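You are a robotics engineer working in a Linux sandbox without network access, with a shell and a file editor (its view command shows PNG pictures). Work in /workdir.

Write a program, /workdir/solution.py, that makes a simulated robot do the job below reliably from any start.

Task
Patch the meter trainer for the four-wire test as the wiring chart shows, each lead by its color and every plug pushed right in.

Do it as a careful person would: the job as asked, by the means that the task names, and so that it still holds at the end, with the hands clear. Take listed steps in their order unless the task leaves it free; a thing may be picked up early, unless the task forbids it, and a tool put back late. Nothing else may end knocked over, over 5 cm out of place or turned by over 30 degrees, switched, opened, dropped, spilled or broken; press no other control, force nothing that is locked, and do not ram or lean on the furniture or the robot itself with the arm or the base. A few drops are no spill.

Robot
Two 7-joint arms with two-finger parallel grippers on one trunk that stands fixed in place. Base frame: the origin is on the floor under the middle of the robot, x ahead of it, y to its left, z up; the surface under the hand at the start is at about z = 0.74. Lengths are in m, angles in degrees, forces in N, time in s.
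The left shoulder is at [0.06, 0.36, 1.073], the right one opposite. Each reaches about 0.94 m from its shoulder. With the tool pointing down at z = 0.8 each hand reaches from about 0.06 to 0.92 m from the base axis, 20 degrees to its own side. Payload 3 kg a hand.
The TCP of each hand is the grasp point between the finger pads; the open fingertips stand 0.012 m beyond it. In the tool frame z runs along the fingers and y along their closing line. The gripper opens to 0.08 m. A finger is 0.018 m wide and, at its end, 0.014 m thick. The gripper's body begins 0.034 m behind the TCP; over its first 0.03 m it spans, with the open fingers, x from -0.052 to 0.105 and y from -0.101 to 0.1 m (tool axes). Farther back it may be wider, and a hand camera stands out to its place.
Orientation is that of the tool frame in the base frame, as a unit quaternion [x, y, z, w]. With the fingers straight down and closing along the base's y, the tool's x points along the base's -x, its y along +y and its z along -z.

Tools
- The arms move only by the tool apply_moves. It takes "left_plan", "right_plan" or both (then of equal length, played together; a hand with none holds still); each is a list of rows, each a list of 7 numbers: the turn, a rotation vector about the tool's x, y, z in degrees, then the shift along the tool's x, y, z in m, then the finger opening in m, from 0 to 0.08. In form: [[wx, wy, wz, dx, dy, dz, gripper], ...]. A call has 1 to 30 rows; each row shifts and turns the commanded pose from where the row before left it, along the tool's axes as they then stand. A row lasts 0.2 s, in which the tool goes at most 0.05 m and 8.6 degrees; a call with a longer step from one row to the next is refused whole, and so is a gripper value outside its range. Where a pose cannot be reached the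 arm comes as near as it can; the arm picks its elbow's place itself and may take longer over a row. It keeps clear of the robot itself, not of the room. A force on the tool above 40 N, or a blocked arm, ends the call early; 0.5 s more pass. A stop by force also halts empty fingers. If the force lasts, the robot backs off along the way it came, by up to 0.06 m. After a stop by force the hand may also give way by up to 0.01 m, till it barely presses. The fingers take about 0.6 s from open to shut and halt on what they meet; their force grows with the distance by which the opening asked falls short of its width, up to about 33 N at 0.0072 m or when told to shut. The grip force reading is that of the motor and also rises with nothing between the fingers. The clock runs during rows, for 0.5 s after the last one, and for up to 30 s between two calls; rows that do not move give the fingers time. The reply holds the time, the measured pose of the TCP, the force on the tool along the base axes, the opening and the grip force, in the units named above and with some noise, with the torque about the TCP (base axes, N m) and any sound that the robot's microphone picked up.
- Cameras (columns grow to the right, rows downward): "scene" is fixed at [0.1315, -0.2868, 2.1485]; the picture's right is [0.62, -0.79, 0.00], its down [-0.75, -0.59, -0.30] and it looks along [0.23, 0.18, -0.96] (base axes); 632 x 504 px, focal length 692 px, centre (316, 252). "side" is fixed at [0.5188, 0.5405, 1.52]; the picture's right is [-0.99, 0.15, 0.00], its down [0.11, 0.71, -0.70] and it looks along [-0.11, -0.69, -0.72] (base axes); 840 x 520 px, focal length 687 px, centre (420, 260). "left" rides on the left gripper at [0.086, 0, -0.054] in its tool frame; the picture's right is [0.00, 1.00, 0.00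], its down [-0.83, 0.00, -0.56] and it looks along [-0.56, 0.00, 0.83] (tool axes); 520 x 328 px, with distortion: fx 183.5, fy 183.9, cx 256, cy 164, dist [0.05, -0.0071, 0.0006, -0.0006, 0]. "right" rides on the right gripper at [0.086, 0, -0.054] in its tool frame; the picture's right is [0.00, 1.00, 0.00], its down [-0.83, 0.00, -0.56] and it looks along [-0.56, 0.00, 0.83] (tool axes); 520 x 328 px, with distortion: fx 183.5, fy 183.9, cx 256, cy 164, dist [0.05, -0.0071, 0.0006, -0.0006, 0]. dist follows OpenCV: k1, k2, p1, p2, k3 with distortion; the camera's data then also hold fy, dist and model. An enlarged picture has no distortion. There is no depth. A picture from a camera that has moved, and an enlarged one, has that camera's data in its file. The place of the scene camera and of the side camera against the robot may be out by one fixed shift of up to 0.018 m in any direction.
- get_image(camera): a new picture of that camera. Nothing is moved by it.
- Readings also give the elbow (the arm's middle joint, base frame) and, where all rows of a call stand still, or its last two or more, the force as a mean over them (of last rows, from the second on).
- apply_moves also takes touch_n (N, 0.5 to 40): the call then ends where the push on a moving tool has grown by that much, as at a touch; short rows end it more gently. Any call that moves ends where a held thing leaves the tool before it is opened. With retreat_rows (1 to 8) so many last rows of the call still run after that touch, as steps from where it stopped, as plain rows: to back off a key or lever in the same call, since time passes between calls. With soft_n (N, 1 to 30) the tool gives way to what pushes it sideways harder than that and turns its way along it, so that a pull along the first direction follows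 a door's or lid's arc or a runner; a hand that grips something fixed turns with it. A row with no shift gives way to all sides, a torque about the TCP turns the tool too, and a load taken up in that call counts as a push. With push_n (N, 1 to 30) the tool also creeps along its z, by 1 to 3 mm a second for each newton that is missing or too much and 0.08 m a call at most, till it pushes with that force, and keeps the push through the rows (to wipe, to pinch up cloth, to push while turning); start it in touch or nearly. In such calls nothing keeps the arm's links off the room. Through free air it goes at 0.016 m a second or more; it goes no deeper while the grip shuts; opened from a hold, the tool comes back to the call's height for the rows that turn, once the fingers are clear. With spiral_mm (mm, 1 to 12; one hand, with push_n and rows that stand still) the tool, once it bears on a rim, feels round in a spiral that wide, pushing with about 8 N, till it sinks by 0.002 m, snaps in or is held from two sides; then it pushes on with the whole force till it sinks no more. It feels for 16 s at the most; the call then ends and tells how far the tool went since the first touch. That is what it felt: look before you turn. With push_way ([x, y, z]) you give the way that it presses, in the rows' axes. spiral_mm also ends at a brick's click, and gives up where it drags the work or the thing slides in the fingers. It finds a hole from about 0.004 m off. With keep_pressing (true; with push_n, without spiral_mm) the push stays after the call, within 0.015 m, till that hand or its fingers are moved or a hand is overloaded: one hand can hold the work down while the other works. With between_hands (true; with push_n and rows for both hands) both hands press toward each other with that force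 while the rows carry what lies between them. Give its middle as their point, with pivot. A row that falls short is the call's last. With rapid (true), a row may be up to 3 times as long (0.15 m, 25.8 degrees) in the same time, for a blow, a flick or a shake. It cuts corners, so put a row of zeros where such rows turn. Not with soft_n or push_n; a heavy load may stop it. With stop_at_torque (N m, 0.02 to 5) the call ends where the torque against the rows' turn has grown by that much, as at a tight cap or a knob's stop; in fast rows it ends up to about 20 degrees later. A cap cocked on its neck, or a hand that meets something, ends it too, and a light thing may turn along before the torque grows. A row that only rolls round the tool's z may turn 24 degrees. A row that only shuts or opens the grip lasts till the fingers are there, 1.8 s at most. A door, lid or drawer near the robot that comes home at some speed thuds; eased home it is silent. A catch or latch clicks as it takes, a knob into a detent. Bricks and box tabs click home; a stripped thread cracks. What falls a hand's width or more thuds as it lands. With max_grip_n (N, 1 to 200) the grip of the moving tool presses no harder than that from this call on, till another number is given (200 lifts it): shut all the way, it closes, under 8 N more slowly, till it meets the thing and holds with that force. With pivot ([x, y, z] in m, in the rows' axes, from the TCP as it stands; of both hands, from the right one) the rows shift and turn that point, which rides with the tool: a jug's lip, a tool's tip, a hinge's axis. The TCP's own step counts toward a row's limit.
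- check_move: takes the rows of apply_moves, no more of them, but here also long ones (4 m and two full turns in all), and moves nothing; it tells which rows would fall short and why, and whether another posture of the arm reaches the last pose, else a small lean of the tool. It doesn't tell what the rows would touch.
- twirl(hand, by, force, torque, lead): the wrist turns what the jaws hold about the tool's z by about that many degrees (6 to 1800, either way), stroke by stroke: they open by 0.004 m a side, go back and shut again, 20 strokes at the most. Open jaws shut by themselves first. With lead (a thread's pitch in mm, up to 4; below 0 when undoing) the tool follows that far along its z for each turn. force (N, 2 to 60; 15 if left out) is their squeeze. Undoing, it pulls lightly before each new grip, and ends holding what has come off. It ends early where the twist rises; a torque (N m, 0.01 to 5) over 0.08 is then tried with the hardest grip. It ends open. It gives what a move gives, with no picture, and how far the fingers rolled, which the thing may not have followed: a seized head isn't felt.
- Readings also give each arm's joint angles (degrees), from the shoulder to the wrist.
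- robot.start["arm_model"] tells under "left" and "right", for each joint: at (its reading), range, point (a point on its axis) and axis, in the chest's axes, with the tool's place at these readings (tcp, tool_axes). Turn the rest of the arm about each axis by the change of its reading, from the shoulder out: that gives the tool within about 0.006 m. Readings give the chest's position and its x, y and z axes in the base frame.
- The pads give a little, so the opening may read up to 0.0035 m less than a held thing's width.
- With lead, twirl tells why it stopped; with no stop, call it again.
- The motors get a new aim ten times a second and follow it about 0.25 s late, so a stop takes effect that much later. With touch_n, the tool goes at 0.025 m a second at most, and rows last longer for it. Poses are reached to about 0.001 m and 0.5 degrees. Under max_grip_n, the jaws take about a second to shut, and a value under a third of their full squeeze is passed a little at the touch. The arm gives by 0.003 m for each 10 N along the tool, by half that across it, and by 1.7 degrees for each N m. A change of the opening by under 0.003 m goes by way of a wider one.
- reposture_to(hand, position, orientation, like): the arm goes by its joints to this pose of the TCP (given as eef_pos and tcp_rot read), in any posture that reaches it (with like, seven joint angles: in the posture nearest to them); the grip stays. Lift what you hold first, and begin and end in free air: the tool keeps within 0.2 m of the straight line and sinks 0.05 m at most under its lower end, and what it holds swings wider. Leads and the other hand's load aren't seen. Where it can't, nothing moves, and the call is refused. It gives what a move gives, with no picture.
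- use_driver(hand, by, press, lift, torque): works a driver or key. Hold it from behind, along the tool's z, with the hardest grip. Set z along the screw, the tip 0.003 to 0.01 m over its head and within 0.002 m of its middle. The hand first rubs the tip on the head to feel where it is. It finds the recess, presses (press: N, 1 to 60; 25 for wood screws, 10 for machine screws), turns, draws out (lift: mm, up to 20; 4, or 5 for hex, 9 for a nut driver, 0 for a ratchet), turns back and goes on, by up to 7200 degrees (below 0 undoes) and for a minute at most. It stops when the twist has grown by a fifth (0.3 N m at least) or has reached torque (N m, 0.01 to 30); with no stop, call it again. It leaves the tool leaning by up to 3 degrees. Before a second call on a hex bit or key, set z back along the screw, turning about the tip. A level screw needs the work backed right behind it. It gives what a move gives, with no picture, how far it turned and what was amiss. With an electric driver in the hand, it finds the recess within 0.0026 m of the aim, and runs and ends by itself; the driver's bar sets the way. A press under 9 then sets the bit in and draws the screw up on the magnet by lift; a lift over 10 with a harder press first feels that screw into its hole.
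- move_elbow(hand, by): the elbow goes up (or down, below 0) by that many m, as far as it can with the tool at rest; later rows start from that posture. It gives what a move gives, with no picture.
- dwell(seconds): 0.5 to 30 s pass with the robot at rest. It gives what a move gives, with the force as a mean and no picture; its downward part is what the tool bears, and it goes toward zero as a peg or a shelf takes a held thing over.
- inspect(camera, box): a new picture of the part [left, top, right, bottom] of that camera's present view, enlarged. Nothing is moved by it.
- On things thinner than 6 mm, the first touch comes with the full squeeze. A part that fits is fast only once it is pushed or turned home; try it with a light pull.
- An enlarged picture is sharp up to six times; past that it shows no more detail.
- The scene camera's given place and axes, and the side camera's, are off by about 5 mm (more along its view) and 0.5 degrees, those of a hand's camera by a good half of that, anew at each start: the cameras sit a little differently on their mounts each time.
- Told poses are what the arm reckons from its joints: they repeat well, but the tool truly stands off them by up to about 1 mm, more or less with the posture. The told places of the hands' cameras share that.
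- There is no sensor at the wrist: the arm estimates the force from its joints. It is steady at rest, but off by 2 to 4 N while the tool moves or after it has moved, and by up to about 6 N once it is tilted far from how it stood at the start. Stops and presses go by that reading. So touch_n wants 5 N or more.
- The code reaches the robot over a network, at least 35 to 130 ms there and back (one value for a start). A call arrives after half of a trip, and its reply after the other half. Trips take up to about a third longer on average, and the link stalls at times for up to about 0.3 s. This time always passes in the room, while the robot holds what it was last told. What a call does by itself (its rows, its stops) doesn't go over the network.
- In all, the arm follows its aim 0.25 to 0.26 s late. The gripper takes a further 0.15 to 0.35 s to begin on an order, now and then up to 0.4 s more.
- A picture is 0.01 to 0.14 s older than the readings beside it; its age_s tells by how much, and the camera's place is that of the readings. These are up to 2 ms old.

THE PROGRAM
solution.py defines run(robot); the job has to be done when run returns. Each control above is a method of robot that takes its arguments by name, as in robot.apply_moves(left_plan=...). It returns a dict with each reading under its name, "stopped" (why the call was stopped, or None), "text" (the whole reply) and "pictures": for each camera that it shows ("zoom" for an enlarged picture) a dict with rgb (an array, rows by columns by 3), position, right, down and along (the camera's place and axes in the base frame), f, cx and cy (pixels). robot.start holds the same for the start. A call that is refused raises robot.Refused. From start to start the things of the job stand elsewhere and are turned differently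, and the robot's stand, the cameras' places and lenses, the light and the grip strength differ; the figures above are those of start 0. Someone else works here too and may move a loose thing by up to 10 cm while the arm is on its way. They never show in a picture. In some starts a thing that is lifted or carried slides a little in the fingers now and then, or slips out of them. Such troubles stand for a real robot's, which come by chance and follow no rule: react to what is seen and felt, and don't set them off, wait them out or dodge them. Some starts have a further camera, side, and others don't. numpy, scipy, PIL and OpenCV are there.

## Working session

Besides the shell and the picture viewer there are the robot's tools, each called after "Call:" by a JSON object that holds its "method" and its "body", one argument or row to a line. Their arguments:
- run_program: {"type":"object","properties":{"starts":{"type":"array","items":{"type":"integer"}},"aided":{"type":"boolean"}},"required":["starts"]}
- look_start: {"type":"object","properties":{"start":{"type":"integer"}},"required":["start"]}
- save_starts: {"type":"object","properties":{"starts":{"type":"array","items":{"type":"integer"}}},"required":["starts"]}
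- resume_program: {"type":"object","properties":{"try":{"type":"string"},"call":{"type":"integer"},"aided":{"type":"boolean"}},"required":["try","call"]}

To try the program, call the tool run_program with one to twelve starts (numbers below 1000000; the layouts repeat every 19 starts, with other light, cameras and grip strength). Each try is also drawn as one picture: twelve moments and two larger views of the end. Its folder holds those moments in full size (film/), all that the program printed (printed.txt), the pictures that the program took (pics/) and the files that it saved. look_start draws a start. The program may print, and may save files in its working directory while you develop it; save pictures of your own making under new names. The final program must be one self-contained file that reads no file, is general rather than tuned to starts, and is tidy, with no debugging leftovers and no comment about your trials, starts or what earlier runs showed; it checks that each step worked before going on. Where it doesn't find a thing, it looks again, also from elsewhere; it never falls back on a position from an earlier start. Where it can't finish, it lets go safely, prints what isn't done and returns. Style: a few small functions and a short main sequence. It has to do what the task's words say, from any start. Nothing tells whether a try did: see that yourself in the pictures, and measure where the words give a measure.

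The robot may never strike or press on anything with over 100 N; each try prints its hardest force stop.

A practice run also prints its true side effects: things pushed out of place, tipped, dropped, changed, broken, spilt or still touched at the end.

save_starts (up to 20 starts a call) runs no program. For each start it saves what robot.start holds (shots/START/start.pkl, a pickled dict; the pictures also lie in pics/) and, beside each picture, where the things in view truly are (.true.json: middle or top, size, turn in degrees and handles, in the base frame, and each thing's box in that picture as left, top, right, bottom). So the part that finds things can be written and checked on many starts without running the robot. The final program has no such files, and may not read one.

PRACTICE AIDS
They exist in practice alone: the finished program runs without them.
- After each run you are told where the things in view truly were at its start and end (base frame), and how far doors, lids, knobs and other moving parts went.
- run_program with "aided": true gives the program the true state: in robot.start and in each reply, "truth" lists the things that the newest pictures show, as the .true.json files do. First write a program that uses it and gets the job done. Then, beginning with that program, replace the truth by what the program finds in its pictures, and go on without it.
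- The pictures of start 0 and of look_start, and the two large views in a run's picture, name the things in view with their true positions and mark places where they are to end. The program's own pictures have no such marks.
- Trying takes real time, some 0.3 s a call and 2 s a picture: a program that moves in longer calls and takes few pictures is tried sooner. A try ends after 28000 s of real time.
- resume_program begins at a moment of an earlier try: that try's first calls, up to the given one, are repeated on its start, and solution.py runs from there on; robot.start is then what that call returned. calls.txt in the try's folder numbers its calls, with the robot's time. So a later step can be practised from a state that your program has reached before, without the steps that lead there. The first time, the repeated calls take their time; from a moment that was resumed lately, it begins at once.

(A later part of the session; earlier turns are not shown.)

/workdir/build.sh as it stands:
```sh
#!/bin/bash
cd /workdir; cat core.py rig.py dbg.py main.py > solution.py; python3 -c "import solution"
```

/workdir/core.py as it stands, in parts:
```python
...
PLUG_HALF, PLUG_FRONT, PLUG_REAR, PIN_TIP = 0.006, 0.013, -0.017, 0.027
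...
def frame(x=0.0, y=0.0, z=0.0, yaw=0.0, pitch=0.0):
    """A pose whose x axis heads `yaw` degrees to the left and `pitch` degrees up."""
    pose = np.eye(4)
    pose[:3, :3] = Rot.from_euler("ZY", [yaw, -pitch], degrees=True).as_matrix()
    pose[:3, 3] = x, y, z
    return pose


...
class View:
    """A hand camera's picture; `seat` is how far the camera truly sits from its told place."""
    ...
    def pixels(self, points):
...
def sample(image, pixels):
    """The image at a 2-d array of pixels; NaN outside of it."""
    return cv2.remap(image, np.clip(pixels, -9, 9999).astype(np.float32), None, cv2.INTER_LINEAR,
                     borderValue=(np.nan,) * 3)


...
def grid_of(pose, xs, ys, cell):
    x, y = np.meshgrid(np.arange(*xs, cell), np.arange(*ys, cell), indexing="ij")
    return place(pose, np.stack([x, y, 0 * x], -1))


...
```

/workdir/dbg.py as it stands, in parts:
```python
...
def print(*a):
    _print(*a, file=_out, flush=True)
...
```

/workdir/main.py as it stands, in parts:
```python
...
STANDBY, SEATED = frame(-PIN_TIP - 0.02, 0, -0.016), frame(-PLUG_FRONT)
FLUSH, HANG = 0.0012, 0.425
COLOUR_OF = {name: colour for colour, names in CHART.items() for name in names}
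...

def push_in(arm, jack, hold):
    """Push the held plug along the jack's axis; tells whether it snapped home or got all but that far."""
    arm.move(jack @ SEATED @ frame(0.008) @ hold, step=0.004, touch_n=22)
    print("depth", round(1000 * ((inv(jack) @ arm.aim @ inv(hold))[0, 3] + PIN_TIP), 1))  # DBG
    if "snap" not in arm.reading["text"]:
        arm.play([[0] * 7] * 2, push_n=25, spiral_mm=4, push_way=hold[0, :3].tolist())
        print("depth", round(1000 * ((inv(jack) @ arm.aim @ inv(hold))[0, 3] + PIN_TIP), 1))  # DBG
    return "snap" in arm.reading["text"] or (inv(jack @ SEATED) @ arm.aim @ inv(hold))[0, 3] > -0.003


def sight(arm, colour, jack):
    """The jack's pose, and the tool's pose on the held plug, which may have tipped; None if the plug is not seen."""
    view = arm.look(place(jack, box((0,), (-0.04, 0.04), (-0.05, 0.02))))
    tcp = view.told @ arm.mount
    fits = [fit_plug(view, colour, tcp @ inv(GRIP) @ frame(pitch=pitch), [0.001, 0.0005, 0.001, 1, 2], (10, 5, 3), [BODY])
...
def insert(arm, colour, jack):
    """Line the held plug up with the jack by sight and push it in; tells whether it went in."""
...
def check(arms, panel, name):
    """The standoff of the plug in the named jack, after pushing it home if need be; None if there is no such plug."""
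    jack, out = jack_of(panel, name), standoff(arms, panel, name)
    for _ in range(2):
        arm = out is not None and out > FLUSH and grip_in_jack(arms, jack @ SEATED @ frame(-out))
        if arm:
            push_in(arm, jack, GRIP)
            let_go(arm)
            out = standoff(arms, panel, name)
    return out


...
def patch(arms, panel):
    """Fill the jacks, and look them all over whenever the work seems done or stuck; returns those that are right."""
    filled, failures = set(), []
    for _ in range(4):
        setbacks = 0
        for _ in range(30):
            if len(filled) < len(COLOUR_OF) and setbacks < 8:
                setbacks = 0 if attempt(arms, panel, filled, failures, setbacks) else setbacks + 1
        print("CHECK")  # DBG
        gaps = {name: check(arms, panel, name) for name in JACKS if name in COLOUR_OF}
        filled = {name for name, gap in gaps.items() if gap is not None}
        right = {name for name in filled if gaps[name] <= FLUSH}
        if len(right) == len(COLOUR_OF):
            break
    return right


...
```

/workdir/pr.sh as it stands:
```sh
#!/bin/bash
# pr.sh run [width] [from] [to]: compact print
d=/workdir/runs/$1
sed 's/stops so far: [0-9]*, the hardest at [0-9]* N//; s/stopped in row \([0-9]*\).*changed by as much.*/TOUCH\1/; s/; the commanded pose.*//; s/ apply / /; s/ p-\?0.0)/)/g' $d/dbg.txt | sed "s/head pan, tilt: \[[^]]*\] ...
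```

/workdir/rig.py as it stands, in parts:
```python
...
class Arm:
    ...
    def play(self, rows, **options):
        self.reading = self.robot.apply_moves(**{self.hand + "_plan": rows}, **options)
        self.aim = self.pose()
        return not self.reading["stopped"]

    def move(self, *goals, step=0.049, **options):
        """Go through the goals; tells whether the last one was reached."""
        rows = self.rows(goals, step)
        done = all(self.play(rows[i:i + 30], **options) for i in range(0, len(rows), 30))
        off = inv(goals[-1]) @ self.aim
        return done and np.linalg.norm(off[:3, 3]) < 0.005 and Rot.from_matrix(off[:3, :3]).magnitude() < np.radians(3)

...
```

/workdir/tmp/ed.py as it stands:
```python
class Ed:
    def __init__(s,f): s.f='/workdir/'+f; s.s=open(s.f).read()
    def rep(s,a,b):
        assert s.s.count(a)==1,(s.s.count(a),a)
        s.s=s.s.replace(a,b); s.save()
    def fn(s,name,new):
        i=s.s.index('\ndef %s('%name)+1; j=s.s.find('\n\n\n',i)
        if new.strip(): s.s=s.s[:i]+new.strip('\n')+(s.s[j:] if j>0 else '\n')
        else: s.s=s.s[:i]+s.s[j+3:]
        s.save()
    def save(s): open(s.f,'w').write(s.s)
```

View /workdir/runs/024_start66/film.png

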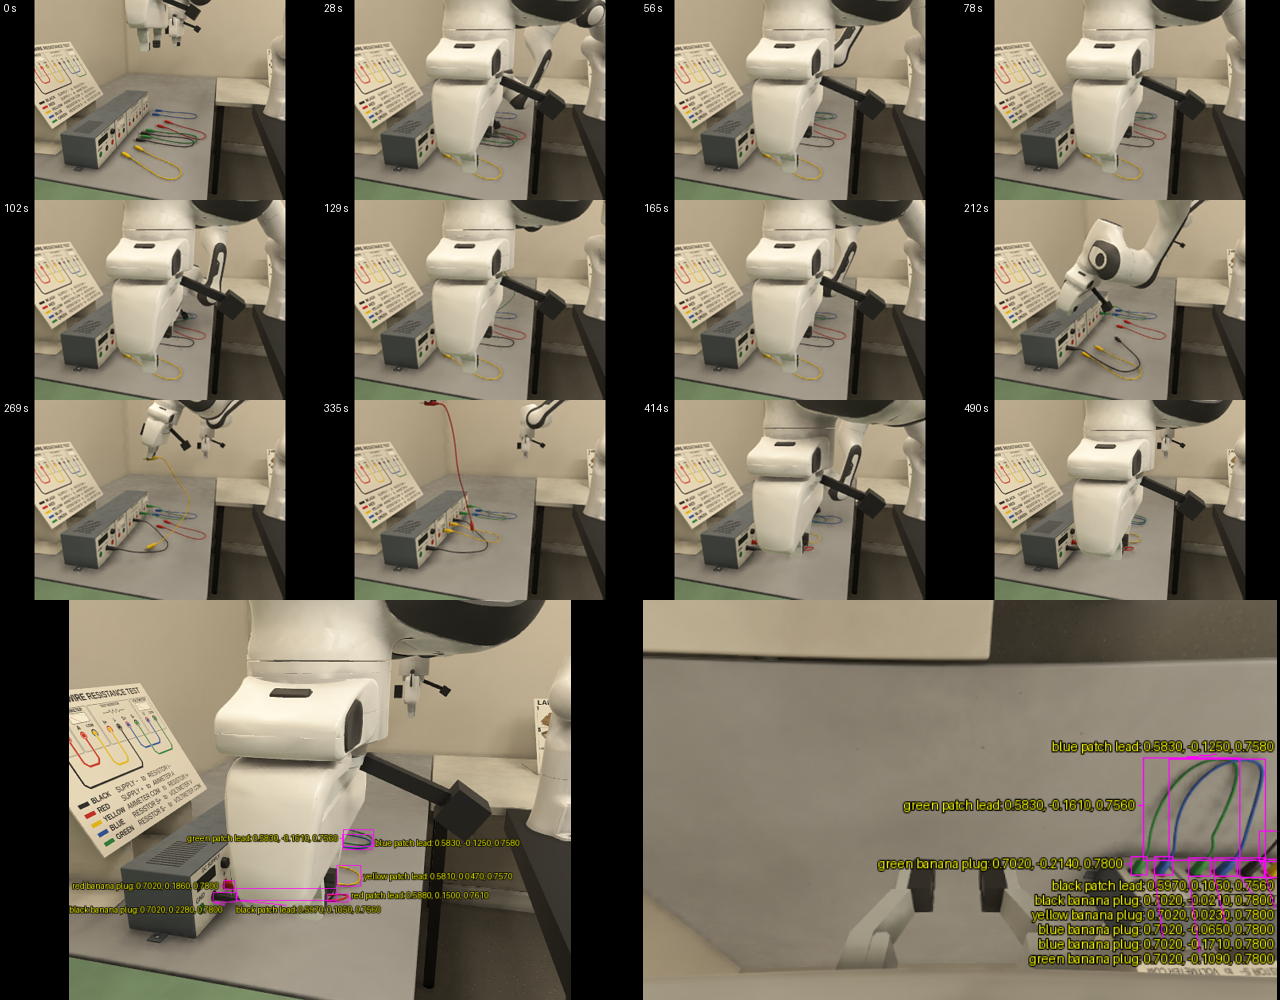

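```bash
cd /workdir && cat > seats.py <<'E'
import sys,re,glob
for pre in sys.argv[1:]:
  for d in sorted(glob.glob(f'/workdir/runs/{pre}_*')):
    S={}
    for l in open(d+'/dbg.txt'):
        t=l.split()
        if t and t[0]=='seat':
            m=re.search(r'\(\[([\d.]+),',l)
            S.setdefault(t[2] if t[2] not in('COM',) else t[1][0]+'COM',[]).append('%.1f%s'%(-1000*float(t[3][1:]),'['+m.group(1)[-1]+']' if m else ''))
    print(d[-11:],' | '.join(k+' '+'>'.join(v) for k,v in S.items()))
E
python3 seats.py 024; ./pr.sh 024_start61 200 52 60;  ./pr.sh 024_start63 200 186 200; ./pr.sh 024_start73 200 224 232; ./pr.sh 024_start58 200 183 194
```

```text
024_start57 + 0.3[2]>0.2[2] | A 0.3[2]>0.2[2] | S+ 0.7[2]>0.7[2] | V 0.7[2]>0.6[2] | S- 0.0[2]>-0.0[2] | VCOM -0.1[2]>-0.0[2] | - 0.4[2]>0.4[2] | I- 0.4[2]>0.4[2] | I+ 0.2[2]>-0.1[2] | ACOM -0.2[2]>-0.1[2]
024_start58 I- 0.1[2]>-1.4[2] | - 0.2[2]>0.3[2] | + 0.1[2]>0.2[2] | A 0.3[2]>0.4[2] | V 0.3[2]>0.2[2] | S+ 0.5[2]>0.5[2] | S- -0.5[2]>-0.2[2] | VCOM -0.4[2]>-0.5[2] | ACOM -0.3[2]>0.0[2] | I+ -0.0[2]>-0.2[2]
024_start61 I- 0.3[2]>0.0[2] | - 0.8[1]>0.9[1] | + 0.2[2]>0.2[2] | A 0.4[2]>0.4[2] | S+ 0.7[2]>0.6[2] | V 0.7[2]>0.6[2] | S- -0.1[2]>-0.2[2] | VCOM -0.1[2]>0.0[2] | ACOM 0.1[2]>0.1[2] | I+ -0.1[2]>0.1[2]
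024_start63 I- 0.3[2]>1.0[1] | - 0.4[2]>0.1[2] | + 0.4[2]>0.2[2] | A 0.8[2]>0.6[2] | S+ 0.9[2]>0.6[2] | V 0.7[2]>0.8[2] | S- 0.3[2]>-0.1[2] | VCOM -0.0[2]>0.1[2] | ACOM 0.0[2]>-0.1[2] | I+ 0.0[2]>-0.0[2]
024_start66 VCOM 0.1[2]>0.1[2]>-0.0[2] | S- 0.1[2]>0.2[2] | - -0.1[2]>0.1[2] | I- 0.4[2]>0.3[2] | I+ -0.2[2]>-0.2[2] | ACOM -0.1[2]>0.2[2] | A 0.4[2]>0.3[2] | + 0.1[2]>0.1[2] | V 0.5[2]>0.4[2] | S+ 0.5[2]>0.4[2]
024_start73 - 0.0[2]>0.1[2] | I- 0.1[2]>0.2[2] | + 0.1[2]>0.3[2] | A 0.1[2]>0.2[2] | V 0.5[2]>0.5[2] | S+ 0.4[2]>0.5[2] | S- -0.2[2]>-0.0[2] | VCOM -0.0[2]>0.1[2] | ACOM -0.0[2]>-0.2[2] | I+ 0.4[2]>0.4[2]
   #53 t82 l [0.6764, 0.1277, 0.7946] F[1.0, -0.8, -1.3] w0.011 {'touch_n': 12} 
   #54 t84 l [0.6829, 0.1276, 0.7942] F[-3.6, 1.1, 0.6] w0.011 {'touch_n': 22} TOUCH5
depth 1.3
   #55 t88 l [0.6955, 0.1275, 0.7959] F[-2.1, 0.3, 1.5] w0.011 {'push_n': 25, 'spiral_mm': 4} the left tool went since the first touch: [0.0127, 0.0001, 0.0017] | heard: snap | stopped in row 2 (left 
depth 13.7
   #56 t90 l [0.6955, 0.1275, 0.7959] F[1.0, -0.3, -1.5] w0.022  
   #57 t90 l [0.6791, 0.1277, 0.8314] F[0.6, 0.0, -1.5] w0.022  
   #58 t92 l [0.6801, 0.1263, 0.9198] F[-0.3, -0.1, -1.2] w0.022  
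   #60 t94 l [0.6803, 0.1302, 0.9397] F[1.5, -0.4, -1.2] w0.022  
seat SUPPLY - (-0.0008 -0.0002 0.0000 y-0.0 p-0.2) 0.66 ref (-0.0128 -0.0032 -0.0000 y0.0) ([0.701, 0.128, 0.78], -143.0, 90)
DONE SUPPLY -
   #186 t298 r [0.4348, -0.1378, 1.0456] F[-0.9, -1.8, 4.1] w0.0222  
loose gre1.31@46/11/-20
----- 0 green VOLTMETER COM (0.4549 -0.2917 0.7460 y-20.1) 0
   #189 t301 r [0.4495, -0.551, 0.9998] F[-0.5, 0.3, 0.7] w0.0222  
   #191 t306 l [0.4983, -0.2888, 0.9005] F[0.1, -0.8, -0.3] w0.0222  
   #192 t307 l [0.4984, -0.2887, 0.9007] F[0.5, -0.9, -0.1] w0.0222  
   #193 t310 l [0.4367, 0.043, 1.0455] F[-0.1, -2.2, 0.6] w0.0222  
loose gre1.23@46/11/-20
----- 1 green VOLTMETER COM (0.4549 -0.2917 0.7460 y-20.1) 1
   #197 t313 l [0.4424, -0.2717, 0.9029] F[1.5, 0.0, 1.8] w0.0222  
cable 0.86 0.003 -20
draw (0.3966 -0.2731 0.7430 y-20.1) -> (0.4041 -0.3656 0.7430 y-0.1) 0.061
   #199 check: left hand would fall short: row 6, 7, 8, 9 (row 6: the arm is stretched; short by 0.023 m and 4.0 degrees; no clear posture reaches the last pose from here; it does with the tool turned
   #200 t317 l [0.4493, 0.3002, 0.9985] F[-0.7, -1.6, -0.1] w0.0222  
   #224 t368 r [0.5376, -0.1391, 1.0458] F[0.4, 1.1, 2.5] w0.022  
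loose yel1.31@24/14/10
----- 0 yellow RESISTOR I+ (0.5287 -0.0725 0.7460 y10.3) 0
   #227 t371 r [0.4497, -0.5498, 0.9996] F[0.0, 0.0, 1.6] w0.022  
   #229 t374 l [0.5747, -0.0723, 0.9002] F[1.4, 1.2, -2.1] w0.022  
   #230 t375 l [0.5748, -0.072, 0.9207] F[-0.9, 2.5, -0.9] w0.022  
   #231 t376 l [0.536, 0.0408, 1.046] F[0.3, -1.3, -3.4] w0.022  
loose yel1.23@24/14/10
----- 1 yellow RESISTOR I+ (0.5257 -0.0726 0.7460 y10.3) 1
   #183 t280 l [0.4849, -0.0184, 1.0447] F[2.2, -0.4, 0.9] w0.0222  
loose yel1.31@1/6/-40 yel1.31@5/10/-40 gre1.31@40/12/-20 gre1.18@23/12/10
----- 0 green RESISTOR S- (0.5004 -0.0547 0.7460 y10.1) 0
   #186 t284 l [0.4492, 0.5507, 1.0018] F[1.3, -0.2, 0.7] w0.0222  
   #188 t288 r [0.5446, -0.0572, 0.9063] F[0.0, -0.2, -0.6] w0.0222  
plug green (0.5063 -0.0517 0.7453 y12.3 p0.3) 0.76 ([0.506, -0.052, 0.746], 13.0, 90)
landing [0/5]
   #190 t291 r [0.4991, -0.0533, 0.8055] F[-1.0, 0.8, 0.5] w0.0  
   #191 t294 r [0.5001, -0.0513, 0.7703] F[0.3, 0.0, -0.6] w0.0 {'touch_n': 10} 
   #192 t295 r [0.5002, -0.0515, 0.7707] F[0.7, 0.0, 0.0] w0.0199  
   #193 t296 r [0.4995, -0.0523, 0.7623] F[-0.1, 0.3, 5.9] w0.0199 {'touch_n': 8} 
   #194 t297 r [0.4998, -0.0526, 0.7618] F[0.3, 0.3, 4.7] w0.0199  
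```

```bash
cd /workdir && PYTHONPATH=tmp python3 - <<'E'
from ed import Ed
m=Ed('main.py')
m.fn('push_in','''def push_in(arm, jack, hold):
    """Push the held plug along the jack's axis; tells whether it snapped home or got all but that far."""
    arm.move(jack @ SEATED @ frame(0.008) @ hold, step=0.004, touch_n=22)
    print("depth", round(1000 * ((inv(jack) @ arm.aim @ inv(hold))[0, 3] + PIN_TIP), 1))  # DBG
    if "snap" in arm.reading["text"]:
        return True
    arm.play([[0] * 7] * 2, push_n=25, spiral_mm=4, push_way=hold[0, :3].tolist())
    plug = arm.aim @ inv(hold)
    print("depth", round(1000 * ((inv(jack) @ arm.aim @ inv(hold))[0, 3] + PIN_TIP), 1))  # DBG
    if "snap" not in arm.reading["text"]:
        return (inv(jack @ SEATED) @ plug)[0, 3] > -0.003
    arm.move(plug @ frame(0.006) @ hold, step=0.004, touch_n=22)
    return True
''')
m.rep("FLUSH, HANG = 0.0012, 0.425","HANG = 0.425\nPROUD, LOOSE = 0.0009, 0.0015")
m.rep("out > FLUSH","out > PROUD")
m.rep("gaps[name] <= FLUSH","gaps[name] < LOOSE")
r=Ed('rig.py')
r.rep("np.linalg.norm(off[:3, 3]) < 0.005","np.linalg.norm(off[:3, 3]) < 0.01")
E
./build.sh; du -sh shots runs; df -h /workdir | tail -1
```

```text
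90M	shots
2.4G	runs
/dev/vda        252G  4.1G   78G   5% /
```

Call:
{"method": "save_starts", "body": {
  "starts": [100,101,102,103,104,105,106,107,108,109,110,111,112,113,114,115,116,117,118,119]
}}

```text
shots/100: start.pkl, pics/000_scene.true.json, pics/000_right.true.json, pics/000_left.true.json, pics/000_side.true.json
shots/101: start.pkl, pics/000_scene.true.json, pics/000_right.true.json, pics/000_left.true.json, pics/000_side.true.json
shots/102: start.pkl, pics/000_scene.true.json, pics/000_right.true.json, pics/000_left.true.json, pics/000_side.true.json
shots/103: start.pkl, pics/000_scene.true.json, pics/000_right.true.json, pics/000_left.true.json, pics/000_side.true.json
shots/104: start.pkl, pics/000_scene.true.json, pics/000_right.true.json, pics/000_left.true.json, pics/000_side.true.json
shots/105: start.pkl, pics/000_scene.true.json, pics/000_right.true.json, pics/000_left.true.json, pics/000_side.true.json
shots/106: start.pkl, pics/000_scene.true.json, pics/000_right.true.json, pics/000_left.true.json, pics/000_side.true.json
shots/107: start.pkl, pics/000_scene.true.json, pics/000_right.true.json, pics/000_left.true.json, pics/000_side.true.json
shots/108: start.pkl, pics/000_scene.true.json, pics/000_right.true.json, pics/000_left.true.json, pics/000_side.true.json
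shots/109: start.pkl, pics/000_scene.true.json, pics/000_right.true.json, pics/000_left.true.json, pics/000_side.true.json
shots/110: start.pkl, pics/000_scene.true.json, pics/000_right.true.json, pics/000_left.true.json, pics/000_side.true.json
shots/111: start.pkl, pics/000_scene.true.json, pics/000_right.true.json, pics/000_left.true.json, pics/000_side.true.json
shots/112: start.pkl, pics/000_scene.true.json, pics/000_right.true.json, pics/000_left.true.json, pics/000_side.true.json
shots/113: start.pkl, pics/000_scene.true.json, pics/000_right.true.json, pics/000_left.true.json, pics/000_side.true.json
shots/114: start.pkl, pics/000_scene.true.json, pics/000_right.true.json, pics/000_left.true.json, pics/000_side.true.json
shots/115: start.pkl, pics/000_scene.true.json, pics/000_right.true.json, pics/000_left.true.json, pics/000_side.true.json
shots/116: start.pkl, pics/000_scene.true.json, pics/000_right.true.json, pics/000_left.true.json, pics/000_side.true.json
shots/117: start.pkl, pics/000_scene.true.json, pics/000_right.true.json, pics/000_left.true.json, pics/000_side.true.json
shots/118: start.pkl, pics/000_scene.true.json, pics/000_right.true.json, pics/000_left.true.json, pics/000_side.true.json
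shots/119: start.pkl, pics/000_scene.true.json, pics/000_right.true.json, pics/000_left.true.json, pics/000_side.true.json
```

Call:
{"method": "save_starts", "body": {
  "starts": [120,121,122,123,124,125,126,127,128,129,130,131,132,133,134,135,136,137,138,139]
}}

```text
shots/120: start.pkl, pics/000_scene.true.json, pics/000_right.true.json, pics/000_left.true.json, pics/000_side.true.json
shots/121: start.pkl, pics/000_scene.true.json, pics/000_right.true.json, pics/000_left.true.json, pics/000_side.true.json
shots/122: start.pkl, pics/000_scene.true.json, pics/000_right.true.json, pics/000_left.true.json, pics/000_side.true.json
shots/123: start.pkl, pics/000_scene.true.json, pics/000_right.true.json, pics/000_left.true.json, pics/000_side.true.json
shots/124: start.pkl, pics/000_scene.true.json, pics/000_right.true.json, pics/000_left.true.json, pics/000_side.true.json
shots/125: start.pkl, pics/000_scene.true.json, pics/000_right.true.json, pics/000_left.true.json, pics/000_side.true.json
shots/126: start.pkl, pics/000_scene.true.json, pics/000_right.true.json, pics/000_left.true.json, pics/000_side.true.json
shots/127: start.pkl, pics/000_scene.true.json, pics/000_right.true.json, pics/000_left.true.json, pics/000_side.true.json
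shots/128: start.pkl, pics/000_scene.true.json, pics/000_right.true.json, pics/000_left.true.json, pics/000_side.true.json
shots/129: start.pkl, pics/000_scene.true.json, pics/000_right.true.json, pics/000_left.true.json, pics/000_side.true.json
shots/130: start.pkl, pics/000_scene.true.json, pics/000_right.true.json, pics/000_left.true.json, pics/000_side.true.json
shots/131: start.pkl, pics/000_scene.true.json, pics/000_right.true.json, pics/000_left.true.json, pics/000_side.true.json
shots/132: start.pkl, pics/000_scene.true.json, pics/000_right.true.json, pics/000_left.true.json, pics/000_side.true.json
shots/133: start.pkl, pics/000_scene.true.json, pics/000_right.true.json, pics/000_left.true.json, pics/000_side.true.json
shots/134: start.pkl, pics/000_scene.true.json, pics/000_right.true.json, pics/000_left.true.json, pics/000_side.true.json
shots/135: start.pkl, pics/000_scene.true.json, pics/000_right.true.json, pics/000_left.true.json, pics/000_side.true.json
shots/136: start.pkl, pics/000_scene.true.json, pics/000_right.true.json, pics/000_left.true.json, pics/000_side.true.json
shots/137: start.pkl, pics/000_scene.true.json, pics/000_right.true.json, pics/000_left.true.json, pics/000_side.true.json
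shots/138: start.pkl, pics/000_scene.true.json, pics/000_right.true.json, pics/000_left.true.json, pics/000_side.true.json
shots/139: start.pkl, pics/000_scene.true.json, pics/000_right.true.json, pics/000_left.true.json, pics/000_side.true.json
```

Call:
{"method": "save_starts", "body": {
  "starts": [140,141,142,143,144,145,146,147,148,149,150,151,152,153,154,155,156,157,158,159]
}}

```text
shots/140: start.pkl, pics/000_scene.true.json, pics/000_right.true.json, pics/000_left.true.json, pics/000_side.true.json
shots/141: start.pkl, pics/000_scene.true.json, pics/000_right.true.json, pics/000_left.true.json, pics/000_side.true.json
shots/142: start.pkl, pics/000_scene.true.json, pics/000_right.true.json, pics/000_left.true.json, pics/000_side.true.json
shots/143: start.pkl, pics/000_scene.true.json, pics/000_right.true.json, pics/000_left.true.json, pics/000_side.true.json
shots/144: start.pkl, pics/000_scene.true.json, pics/000_right.true.json, pics/000_left.true.json, pics/000_side.true.json
shots/145: start.pkl, pics/000_scene.true.json, pics/000_right.true.json, pics/000_left.true.json, pics/000_side.true.json
shots/146: start.pkl, pics/000_scene.true.json, pics/000_right.true.json, pics/000_left.true.json, pics/000_side.true.json
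shots/147: start.pkl, pics/000_scene.true.json, pics/000_right.true.json, pics/000_left.true.json, pics/000_side.true.json
shots/148: start.pkl, pics/000_scene.true.json, pics/000_right.true.json, pics/000_left.true.json, pics/000_side.true.json
shots/149: start.pkl, pics/000_scene.true.json, pics/000_right.true.json, pics/000_left.true.json, pics/000_side.true.json
shots/150: start.pkl, pics/000_scene.true.json, pics/000_right.true.json, pics/000_left.true.json, pics/000_side.true.json
shots/151: start.pkl, pics/000_scene.true.json, pics/000_right.true.json, pics/000_left.true.json, pics/000_side.true.json
shots/152: start.pkl, pics/000_scene.true.json, pics/000_right.true.json, pics/000_left.true.json, pics/000_side.true.json
shots/153: start.pkl, pics/000_scene.true.json, pics/000_right.true.json, pics/000_left.true.json, pics/000_side.true.json
shots/154: start.pkl, pics/000_scene.true.json, pics/000_right.true.json, pics/000_left.true.json, pics/000_side.true.json
shots/155: start.pkl, pics/000_scene.true.json, pics/000_right.true.json, pics/000_left.true.json, pics/000_side.true.json
shots/156: start.pkl, pics/000_scene.true.json, pics/000_right.true.json, pics/000_left.true.json, pics/000_side.true.json
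shots/157: start.pkl, pics/000_scene.true.json, pics/000_right.true.json, pics/000_left.true.json, pics/000_side.true.json
shots/158: start.pkl, pics/000_scene.true.json, pics/000_right.true.json, pics/000_left.true.json, pics/000_side.true.json
shots/159: start.pkl, pics/000_scene.true.json, pics/000_right.true.json, pics/000_left.true.json, pics/000_side.true.json
```

```bash
cd /workdir && cat > tmp/cast.py <<'E'
import sys,pickle,os; sys.path.insert(0,'/workdir')
from core import *
rows=[]
for s in sorted(map(int,os.listdir('/workdir/shots'))):
    S=pickle.load(open(f'/workdir/shots/{s}/start.pkl','rb'))
    for h in ('left','right'):
        p=S['pictures'][h]; v=View(p)
        g=grid_of(frame(z=0.74),(0.40,0.55),(-0.45,0.15),0.004)
        c=sample(v.rgb,v.pixels(g)).reshape(-1,3); c=c[np.isfinite(c).all(1)]
        m=np.median(c,0)
        grey=v.rgb.mean(2); noise=np.median(np.abs(grey-cv2.medianBlur(grey.astype(np.float32),3)))
        lap=cv2.Laplacian(cv2.GaussianBlur(grey,(0,0),0.7),cv2.CV_32F)
        rows.append((s,h,m.mean(),m[0]/m[1],m[2]/m[1],noise,np.percentile(np.abs(lap),99)/grey.mean(),p['f'],p['cx'],p['cy'],p['dist'][0],*p['rgb'].shape[:2]))
A=np.array([r[2:] for r in rows],float)
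for i,n in enumerate('bright r/g b/g noise sharp f cx cy k1 h w'.split()):
    o=np.argsort(A[:,i]); print(n,np.round(np.percentile(A[:,i],[0,10,50,90,100]),3),'low',[f'{rows[k][0]}{rows[k][1][0]}' for k in o[:4]],'high',[f'{rows[k][0]}{rows[k][1][0]}' for k in o[-4:]])
E
python3 tmp/cast.py
```

```text
bright [ 83.138  95.252 115.742 136.119 222.515] low ['127l', '9l', '117r', '127r'] high ['10l', '10r', '121r', '144l']
r/g [0.996 1.046 1.09  1.124 1.182] low ['141r', '136l', '136r', '18r'] high ['147l', '150l', '156r', '122r']
b/g [0.843 0.88  0.907 0.939 0.962] low ['157l', '113r', '127r', '147l'] high ['121l', '104l', '10r', '15l']
noise [0.333 0.333 0.667 1.    1.   ] low ['0l', '1l', '2r', '5l'] high ['146r', '148r', '151l', '156r']
sharp [0.136 0.173 0.281 0.385 0.532] low ['117r', '2r', '116r', '105r'] high ['149l', '9r', '107l', '6l']
f [183.5 183.5 183.5 183.5 183.5] low ['0l', '0r', '1l', '1r'] high ['158l', '158r', '159l', '159r']
cx [256. 256. 256. 256. 256.] low ['0l', '0r', '1l', '1r'] high ['158l', '158r', '159l', '159r']
cy [164. 164. 164. 164. 164.] low ['0l', '0r', '1l', '1r'] high ['158l', '158r', '159l', '159r']
k1 [0.05 0.05 0.05 0.05 0.05] low ['0l', '0r', '1l', '1r'] high ['158l', '158r', '159l', '159r']
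h [328. 328. 328. 328. 328.] low ['0l', '0r', '1l', '1r'] high ['158l', '158r', '159l', '159r']
w [520. 520. 520. 520. 520.] low ['0l', '0r', '1l', '1r'] high ['158l', '158r', '159l', '159r']
```

```bash
cd /workdir && python3 - <<'E'
import pickle,cv2,numpy as np
ims=[]
for s,h in ((127,'left'),(117,'right'),(144,'left'),(121,'right'),(141,'right'),(122,'right'),(157,'left'),(156,'right'),(113,'right')):
    im=np.ascontiguousarray(pickle.load(open(f'shots/{s}/start.pkl','rb'))['pictures'][h]['rgb'][::-1,::-1,::-1])
    cv2.putText(im,f'{s}{h[0]}',(3,14),0,0.5,(0,255,255),1); ims.append(im)
cv2.imwrite('tmp/a.png',np.vstack([np.hstack(ims[k:k+3]) for k in (0,3,6)]))
E
```

```text
(no output)
```

View /workdir/tmp/a.png

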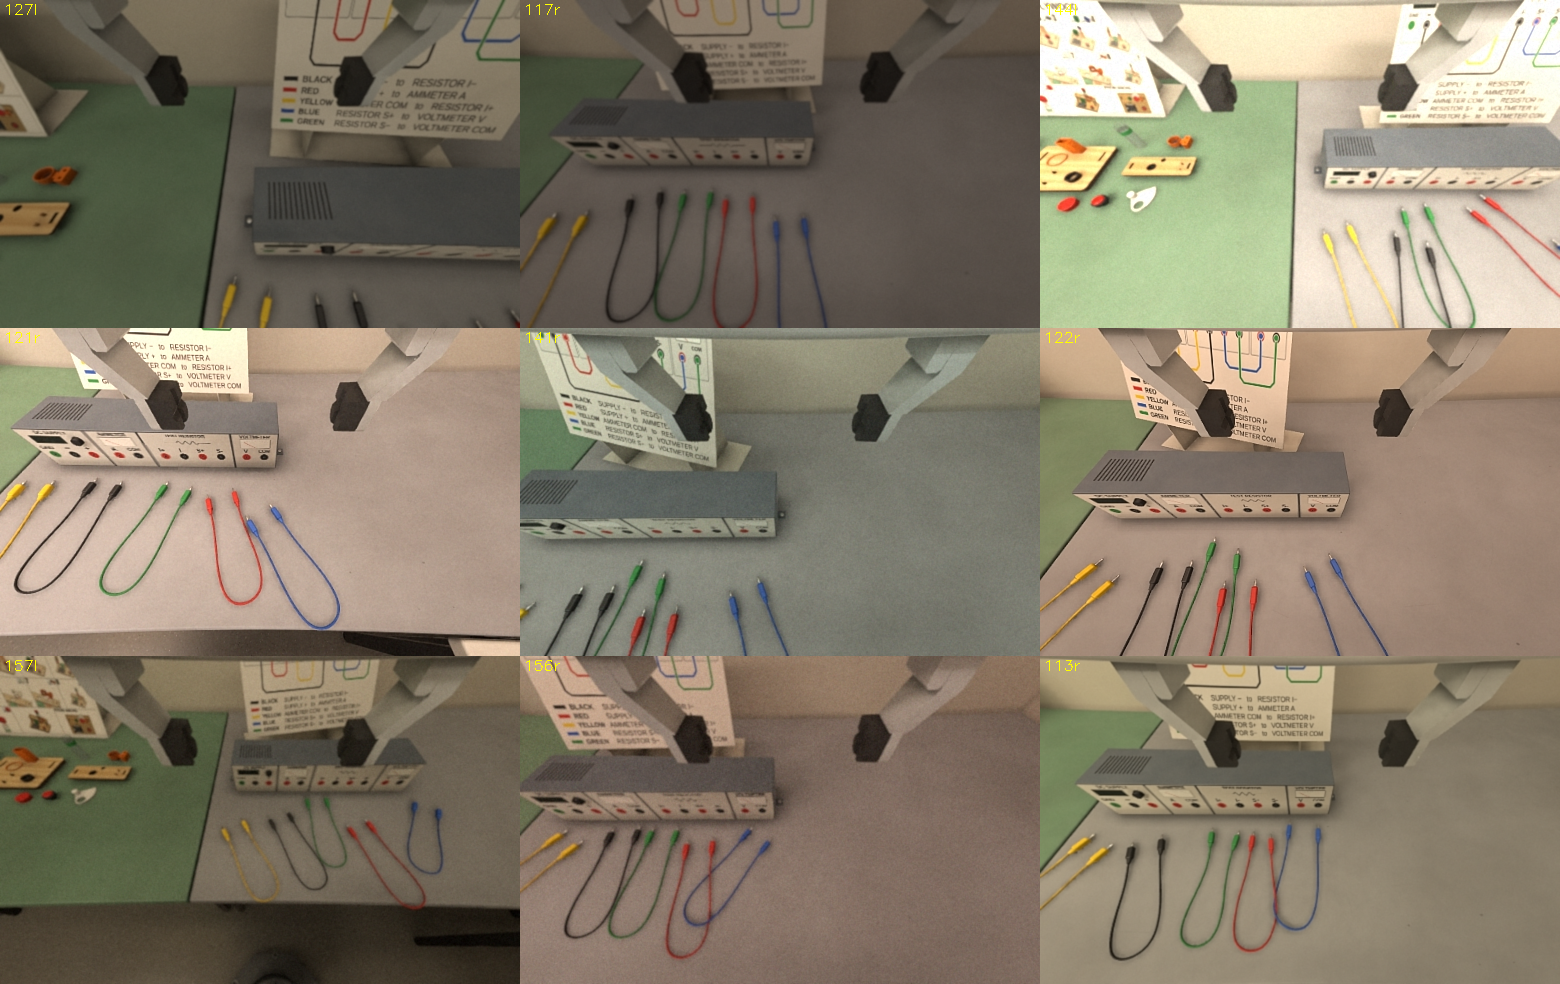

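Call:
{"method": "run_program", "body": {
  "starts": [127,117,144,121,141,157,156,147],
  "aided": true
}}

```text
start 127: the program ran to its end; ended at 640 s after 408 calls; force stops 0; side effects: none; picture: runs/028_start127/film.png
truly, at the start (base frame, m): black patch lead middle [0.413, 0.003, 0.742]; black banana plug middle [0.534, 0.042, 0.746], turned -85.0 degrees; black banana plug middle [0.538, -0.017, 0.746], turned -85.0 degrees; red patch lead middle [0.394, -0.246, 0.742]; red banana plug middle [0.508, -0.188, 0.746], turned -77.0 degrees; red banana plug middle [0.522, -0.247, 0.746], turned -77.0 degrees; yellow patch lead middle [0.431, 0.187, 0.742]; yellow banana plug middle [0.559, 0.182, 0.746], turned -106.0 degrees; yellow banana plug middle [0.542, 0.124, 0.746], turned -106.0 degrees; blue patch lead middle [0.407, -0.355, 0.742]; blue banana plug middle [0.528, -0.316, 0.746], turned -86.0 degrees; blue banana plug middle [0.533, -0.376, 0.746], turned -86.0 degrees; green patch lead middle [0.371, -0.106, 0.742]; green banana plug middle [0.495, -0.077, 0.746], turned -90.0 degrees; green banana plug middle [0.495, -0.137, 0.746], turned -90.0 degrees; wiring chart middle [0.912, -0.103, 0.921], turned -95.0 degrees
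truly, at the end (base frame, m): black patch lead middle [0.497, -0.049, 0.757]; black banana plug middle [0.602, 0.078, 0.78], turned -89.0 degrees; black banana plug middle [0.601, -0.171, 0.78], turned -90.0 degrees; red patch lead middle [0.481, 0.005, 0.757]; red banana plug middle [0.602, 0.036, 0.78], turned -90.0 degrees; red banana plug middle [0.602, -0.021, 0.78], turned -90.0 degrees; yellow patch lead middle [0.483, -0.083, 0.756]; yellow banana plug middle [0.602, -0.064, 0.78], turned -90.0 degrees; yellow banana plug middle [0.602, -0.127, 0.78], turned -90.0 degrees; blue patch lead middle [0.495, -0.267, 0.759]; blue banana plug middle [0.602, -0.321, 0.78], turned -90.0 degrees; blue banana plug middle [0.602, -0.215, 0.78], turned 69.0 degrees; green patch lead middle [0.484, -0.304, 0.755]; green banana plug middle [0.602, -0.259, 0.78], turned -90.0 degrees; green banana plug middle [0.602, -0.364, 0.78], turned -90.0 degrees; feeder deck middle [0.68, 0.595, 0.759], turned -90.0 degrees

start 117: the program ran to its end; ended at 490 s after 346 calls; force stops 0; side effects: none; picture: runs/028_start117/film.png
truly, at the start (base frame, m): black patch lead middle [0.447, -0.005, 0.742]; black banana plug middle [0.558, 0.058, 0.746], turned -73.0 degrees; black banana plug middle [0.575, 0.0, 0.746], turned -74.0 degrees; red patch lead middle [0.435, -0.192, 0.742]; red banana plug middle [0.555, -0.149, 0.746], turned -84.0 degrees; red banana plug middle [0.561, -0.209, 0.746], turned -84.0 degrees; yellow patch lead middle [0.396, 0.157, 0.742]; yellow banana plug middle [0.518, 0.195, 0.746], turned -86.0 degrees; yellow banana plug middle [0.522, 0.135, 0.746], turned -86.0 degrees; blue patch lead middle [0.386, -0.307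, 0.742]; blue banana plug middle [0.506, -0.264, 0.746], turned -84.0 degrees; blue banana plug middle [0.513, -0.323, 0.746], turned -84.0 degrees; green patch lead middle [0.448, -0.092, 0.742]; green banana plug middle [0.569, -0.052, 0.746], turned -84.0 degrees; green banana plug middle [0.573, -0.111, 0.746], turned -87.0 degrees
truly, at the end (base frame, m): black patch lead middle [0.556, 0.005, 0.762]; black banana plug middle [0.651, -0.121, 0.78], turned -90.0 degrees; black banana plug middle [0.651, 0.128, 0.78], turned 78.0 degrees; red patch lead middle [0.536, 0.043, 0.764]; red banana plug middle [0.652, 0.029, 0.78], turned 164.0 degrees; red banana plug middle [0.652, 0.086, 0.78], turned -89.0 degrees; yellow patch lead middle [0.539, -0.056, 0.761]; yellow banana plug middle [0.652, -0.077, 0.78], turned -90.0 degrees; yellow banana plug middle [0.652, -0.014, 0.78], turned -61.0 degrees; blue patch lead middle [0.535, -0.206, 0.755]; blue banana plug middle [0.652, -0.165, 0.78], turned -90.0 degrees; blue banana plug middle [0.652, -0.271, 0.78], turned -90.0 degrees; green patch lead middle [0.533, -0.252, 0.757]; green banana plug middle [0.652, -0.209, 0.78], turned -90.0 degrees; green banana plug middle [0.652, -0.314, 0.78], turned -90.0 degrees; feeder deck middle [0.73, 0.645, 0.759], turned -90.0 degrees

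start 144: the program ran to its end; ended at 429 s after 288 calls; force stops 0; side effects: none; picture: runs/028_start144/film.png
truly, at the start (base frame, m): black patch lead middle [0.447, 0.128, 0.743]; black banana plug middle [0.579, 0.139, 0.746], turned -100.0 degrees; black banana plug middle [0.559, 0.075, 0.746], turned -95.0 degrees; red patch lead middle [0.551, -0.15, 0.742]; red banana plug middle [0.643, -0.066, 0.746], turned -56.0 degrees; red banana plug middle [0.677, -0.116, 0.746], turned -56.0 degrees; yellow patch lead middle [0.475, 0.227, 0.742]; yellow banana plug middle [0.583, 0.294, 0.746], turned -71.0 degrees; yellow banana plug middle [0.603, 0.237, 0.746], turned -71.0 degrees; blue patch lead middle [0.474, -0.29, 0.742]; blue banana plug middle [0.57, -0.206, 0.746], turned -63.0 degrees; blue banana plug middle [0.598, -0.26, 0.746], turned -63.0 degrees; green patch lead middle [0.521, 0.07, 0.742]; green banana plug middle [0.639, 0.102, 0.746], turned -94.0 degrees; green banana plug middle [0.65, 0.042, 0.746], turned -89.0 degrees
truly, at the end (base frame, m): black patch lead middle [0.598, 0.101, 0.755]; black banana plug middle [0.702, 0.228, 0.78], turned -90.0 degrees; black banana plug middle [0.702, -0.021, 0.78], turned -90.0 degrees; red patch lead middle [0.588, 0.158, 0.757]; red banana plug middle [0.702, 0.129, 0.78], turned -90.0 degrees; red banana plug middle [0.702, 0.186, 0.78], turned -90.0 degrees; yellow patch lead middle [0.589, 0.046, 0.759]; yellow banana plug middle [0.702, 0.023, 0.78], turned -90.0 degrees; yellow banana plug middle [0.702, 0.086, 0.78], turned 40.0 degrees; blue patch lead middle [0.585, -0.11, 0.753]; blue banana plug middle [0.702, -0.065, 0.78], turned -90.0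 degrees; blue banana plug middle [0.702, -0.171, 0.78], turned -90.0 degrees; green patch lead middle [0.592, -0.159, 0.763]; green banana plug middle [0.702, -0.214, 0.78], turned 73.0 degrees; green banana plug middle [0.702, -0.109, 0.78], turned -90.0 degrees

start 121: the program ran to its end; ended at 453 s after 286 calls; force stops 0; side effects: none; picture: runs/028_start121/film.png
truly, at the start (base frame, m): black patch lead middle [0.569, 0.17, 0.742]; black banana plug middle [0.696, 0.185, 0.746], turned -97.0 degrees; black banana plug middle [0.689, 0.125, 0.746], turned -97.0 degrees; red patch lead middle [0.545, -0.159, 0.742]; red banana plug middle [0.652, -0.091, 0.746], turned -71.0 degrees; red banana plug middle [0.672, -0.147, 0.746], turned -71.0 degrees; yellow patch lead middle [0.563, 0.299, 0.742]; yellow banana plug middle [0.686, 0.331, 0.746], turned -89.0 degrees; yellow banana plug middle [0.687, 0.27, 0.746], turned -89.0 degrees; blue patch lead middle [0.51, -0.278, 0.742]; blue banana plug middle [0.6, -0.188, 0.746], turned -59.0 degrees; blue banana plug middle [0.631, -0.239, 0.746], turned -59.0 degrees; green patch lead middle [0.562, 0.024, 0.742]; green banana plug middle [0.69, 0.022, 0.746], turned -104.0 degrees; green banana plug middle [0.675, -0.036, 0.746], turned -104.0 degrees
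truly, at the end (base frame, m): black patch lead middle [0.655, 0.104, 0.768]; black banana plug middle [0.752, -0.021, 0.78], turned -90.0 degrees; black banana plug middle [0.752, 0.228, 0.78], turned 84.0 degrees; red patch lead middle [0.63, 0.154, 0.76]; red banana plug middle [0.752, 0.186, 0.78], turned -90.0 degrees; red banana plug middle [0.752, 0.129, 0.78], turned -90.0 degrees; yellow patch lead middle [0.633, 0.071, 0.758]; yellow banana plug middle [0.752, 0.086, 0.78], turned -90.0 degrees; yellow banana plug middle [0.752, 0.023, 0.78], turned -90.0 degrees; blue patch lead middle [0.645, -0.12, 0.759]; blue banana plug middle [0.752, -0.171, 0.78], turned 85.0 degrees; blue banana plug middle [0.752, -0.065, 0.78], turned -90.0 degrees; green patch lead middle [0.634, -0.145, 0.756]; green banana plug middle [0.752, -0.109, 0.78], turned -90.0 degrees; green banana plug middle [0.752, -0.214, 0.779], turned -90.0 degrees

start 141: the program ran to its end; ended at 435 s after 282 calls; force stops 0; side effects: none; picture: runs/028_start141/film.png
truly, at the start (base frame, m): black patch lead middle [0.414, 0.114, 0.742]; black banana plug middle [0.538, 0.146, 0.746], turned -89.0 degrees; black banana plug middle [0.538, 0.086, 0.746], turned -89.0 degrees; red patch lead middle [0.375, -0.029, 0.743]; red banana plug middle [0.497, 0.007, 0.746], turned -88.0 degrees; red banana plug middle [0.5, -0.054, 0.746], turned -87.0 degrees; yellow patch lead middle [0.428, 0.324, 0.742]; yellow banana plug middle [0.548, 0.283, 0.746], turned -123.0 degrees; yellow banana plug middle [0.516, 0.232, 0.746], turned -123.0 degrees; blue patch lead middle [0.427, -0.241, 0.742]; blue banana plug middle [0.526, -0.162, 0.746], turned -65.0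 degrees; blue banana plug middle [0.552, -0.216, 0.746], turned -65.0 degrees; green patch lead middle [0.452, 0.027, 0.742]; green banana plug middle [0.588, 0.053, 0.746], turned -92.0 degrees; green banana plug middle [0.562, -0.007, 0.746], turned -84.0 degrees
truly, at the end (base frame, m): black patch lead middle [0.555, 0.102, 0.764]; black banana plug middle [0.652, -0.021, 0.78], turned 60.0 degrees; black banana plug middle [0.652, 0.228, 0.78], turned -90.0 degrees; red patch lead middle [0.542, 0.177, 0.758]; red banana plug middle [0.652, 0.129, 0.78], turned -90.0 degrees; red banana plug middle [0.652, 0.186, 0.78], turned -90.0 degrees; yellow patch lead middle [0.54, 0.04, 0.756]; yellow banana plug middle [0.652, 0.023, 0.78], turned -90.0 degrees; yellow banana plug middle [0.652, 0.086, 0.78], turned -90.0 degrees; blue patch lead middle [0.546, -0.121, 0.757]; blue banana plug middle [0.652, -0.171, 0.78], turned -90.0 degrees; blue banana plug middle [0.652, -0.065, 0.78], turned -65.0 degrees; green patch lead middle [0.533, -0.155, 0.756]; green banana plug middle [0.652, -0.109, 0.78], turned -90.0 degrees; green banana plug middle [0.652, -0.214, 0.78], turned -90.0 degrees; feeder deck middle [0.73, 0.745, 0.759], turned -90.0 degrees

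start 157: the program ran to its end; ended at 403 s after 275 calls; force stops 0; side effects: none; picture: runs/028_start157/film.png
truly, at the start (base frame, m): black patch lead middle [0.436, -0.049, 0.742]; black banana plug middle [0.537, 0.028, 0.746], turned -66.0 degrees; black banana plug middle [0.561, -0.027, 0.746], turned -66.0 degrees; red patch lead middle [0.403, -0.261, 0.742]; red banana plug middle [0.511, -0.193, 0.746], turned -71.0 degrees; red banana plug middle [0.53, -0.249, 0.746], turned -71.0 degrees; yellow patch lead middle [0.408, 0.074, 0.742]; yellow banana plug middle [0.503, 0.159, 0.746], turned -62.0 degrees; yellow banana plug middle [0.532, 0.106, 0.746], turned -62.0 degrees; blue patch lead middle [0.477, -0.374, 0.742]; blue banana plug middle [0.601, -0.401, 0.746], turned -116.0 degrees; blue banana plug middle [0.575, -0.455, 0.746], turned -116.0 degrees; green patch lead middle [0.494, -0.124, 0.742]; green banana plug middle [0.616, -0.085, 0.746], turned -86.0 degrees; green banana plug middle [0.619, -0.145, 0.746], turned -86.0 degrees
truly, at the end (base frame, m): black patch lead middle [0.549, -0.048, 0.754]; black banana plug middle [0.652, 0.078, 0.78], turned -90.0 degrees; black banana plug middle [0.652, -0.171, 0.78], turned -90.0 degrees; red patch lead middle [0.538, 0.018, 0.759]; red banana plug middle [0.652, -0.021, 0.78], turned 157.0 degrees; red banana plug middle [0.652, 0.036, 0.78], turned -90.0 degrees; yellow patch lead middle [0.539, -0.1, 0.759]; yellow banana plug middle [0.652, -0.127, 0.78], turned -90.0 degrees; yellow banana plug middle [0.652, -0.064, 0.78], turned 67.0 degrees; blue patch lead middle [0.544, -0.273, 0.76]; blue banana plug middle [0.652, -0.321, 0.78],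 turned -97.0 degrees; blue banana plug middle [0.652, -0.215, 0.78], turned -90.0 degrees; green patch lead middle [0.533, -0.3, 0.757]; green banana plug middle [0.652, -0.259, 0.78], turned -90.0 degrees; green banana plug middle [0.652, -0.364, 0.78], turned -90.0 degrees; feeder deck middle [0.73, 0.595, 0.759], turned -90.0 degrees

start 156: the program ran to its end; ended at 407 s after 271 calls; force stops 0; side effects: none; picture: runs/028_start156/film.png
truly, at the start (base frame, m): black patch lead middle [0.542, 0.013, 0.742]; black banana plug middle [0.663, 0.055, 0.746], turned -84.0 degrees; black banana plug middle [0.669, -0.005, 0.746], turned -84.0 degrees; red patch lead middle [0.507, -0.181, 0.743]; red banana plug middle [0.627, -0.136, 0.746], turned -83.0 degrees; red banana plug middle [0.634, -0.196, 0.746], turned -83.0 degrees; yellow patch lead middle [0.537, 0.207, 0.742]; yellow banana plug middle [0.66, 0.174, 0.746], turned -119.0 degrees; yellow banana plug middle [0.631, 0.121, 0.746], turned -119.0 degrees; blue patch lead middle [0.547, -0.231, 0.743]; blue banana plug middle [0.667, -0.274, 0.746], turned -123.0 degrees; blue banana plug middle [0.634, -0.324, 0.746], turned -123.0 degrees; green patch lead middle [0.54, -0.07, 0.742]; green banana plug middle [0.664, -0.039, 0.746], turned -89.0 degrees; green banana plug middle [0.664, -0.099, 0.746], turned -89.0 degrees
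truly, at the end (base frame, m): black patch lead middle [0.603, 0.007, 0.764]; black banana plug middle [0.702, -0.121, 0.78], turned -90.0 degrees; black banana plug middle [0.702, 0.128, 0.78], turned 94.0 degrees; red patch lead middle [0.589, 0.069, 0.759]; red banana plug middle [0.702, 0.029, 0.78], turned 147.0 degrees; red banana plug middle [0.702, 0.086, 0.78], turned -90.0 degrees; yellow patch lead middle [0.585, -0.023, 0.757]; yellow banana plug middle [0.702, -0.014, 0.78], turned -90.0 degrees; yellow banana plug middle [0.702, -0.077, 0.78], turned -90.0 degrees; blue patch lead middle [0.582, -0.216, 0.758]; blue banana plug middle [0.702, -0.165, 0.78], turned 36.0 degrees; blue banana plug middle [0.702, -0.271, 0.78], turned -90.0 degrees; green patch lead middle [0.583, -0.252, 0.758]; green banana plug middle [0.702, -0.209, 0.78], turned -90.0 degrees; green banana plug middle [0.702, -0.314, 0.78], turned -91.0 degrees; feeder deck middle [0.78, 0.645, 0.759], turned -90.0 degrees

start 147: the program ran to its end; ended at 459 s after 308 calls; force stops 0; side effects: none; picture: runs/028_start147/film.png
truly, at the start (base frame, m): black patch lead middle [0.521, 0.114, 0.742]; black banana plug middle [0.647, 0.099, 0.746], turned -110.0 degrees; black banana plug middle [0.626, 0.043, 0.746], turned -110.0 degrees; red patch lead middle [0.504, -0.168, 0.742]; red banana plug middle [0.603, -0.087, 0.746], turned -64.0 degrees; red banana plug middle [0.629, -0.141, 0.746], turned -64.0 degrees; yellow patch lead middle [0.54, 0.202, 0.742]; yellow banana plug middle [0.665, 0.228, 0.746], turned -92.0 degrees; yellow banana plug middle [0.663, 0.168, 0.746], turned -92.0 degrees; blue patch lead middle [0.577, -0.272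, 0.742]; blue banana plug middle [0.698, -0.232, 0.746], turned -85.0 degrees; blue banana plug middle [0.703, -0.292, 0.746], turned -85.0 degrees; green patch lead middle [0.587, -0.037, 0.742]; green banana plug middle [0.697, 0.028, 0.746], turned -73.0 degrees; green banana plug middle [0.714, -0.03, 0.746], turned -73.0 degrees
truly, at the end (base frame, m): black patch lead middle [0.648, 0.051, 0.755]; black banana plug middle [0.752, 0.178, 0.78], turned -90.0 degrees; black banana plug middle [0.752, -0.071, 0.78], turned -90.0 degrees; red patch lead middle [0.632, 0.111, 0.757]; red banana plug middle [0.752, 0.136, 0.78], turned -90.0 degrees; red banana plug middle [0.752, 0.079, 0.78], turned -90.0 degrees; yellow patch lead middle [0.637, 0.005, 0.763]; yellow banana plug middle [0.752, -0.027, 0.78], turned -90.0 degrees; yellow banana plug middle [0.752, 0.036, 0.78], turned -122.0 degrees; blue patch lead middle [0.633, -0.174, 0.755]; blue banana plug middle [0.752, -0.115, 0.78], turned -90.0 degrees; blue banana plug middle [0.752, -0.221, 0.78], turned -90.0 degrees; green patch lead middle [0.641, -0.212, 0.764]; green banana plug middle [0.752, -0.264, 0.78], turned 164.0 degrees; green banana plug middle [0.752, -0.159, 0.78], turned -90.0 degrees
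```

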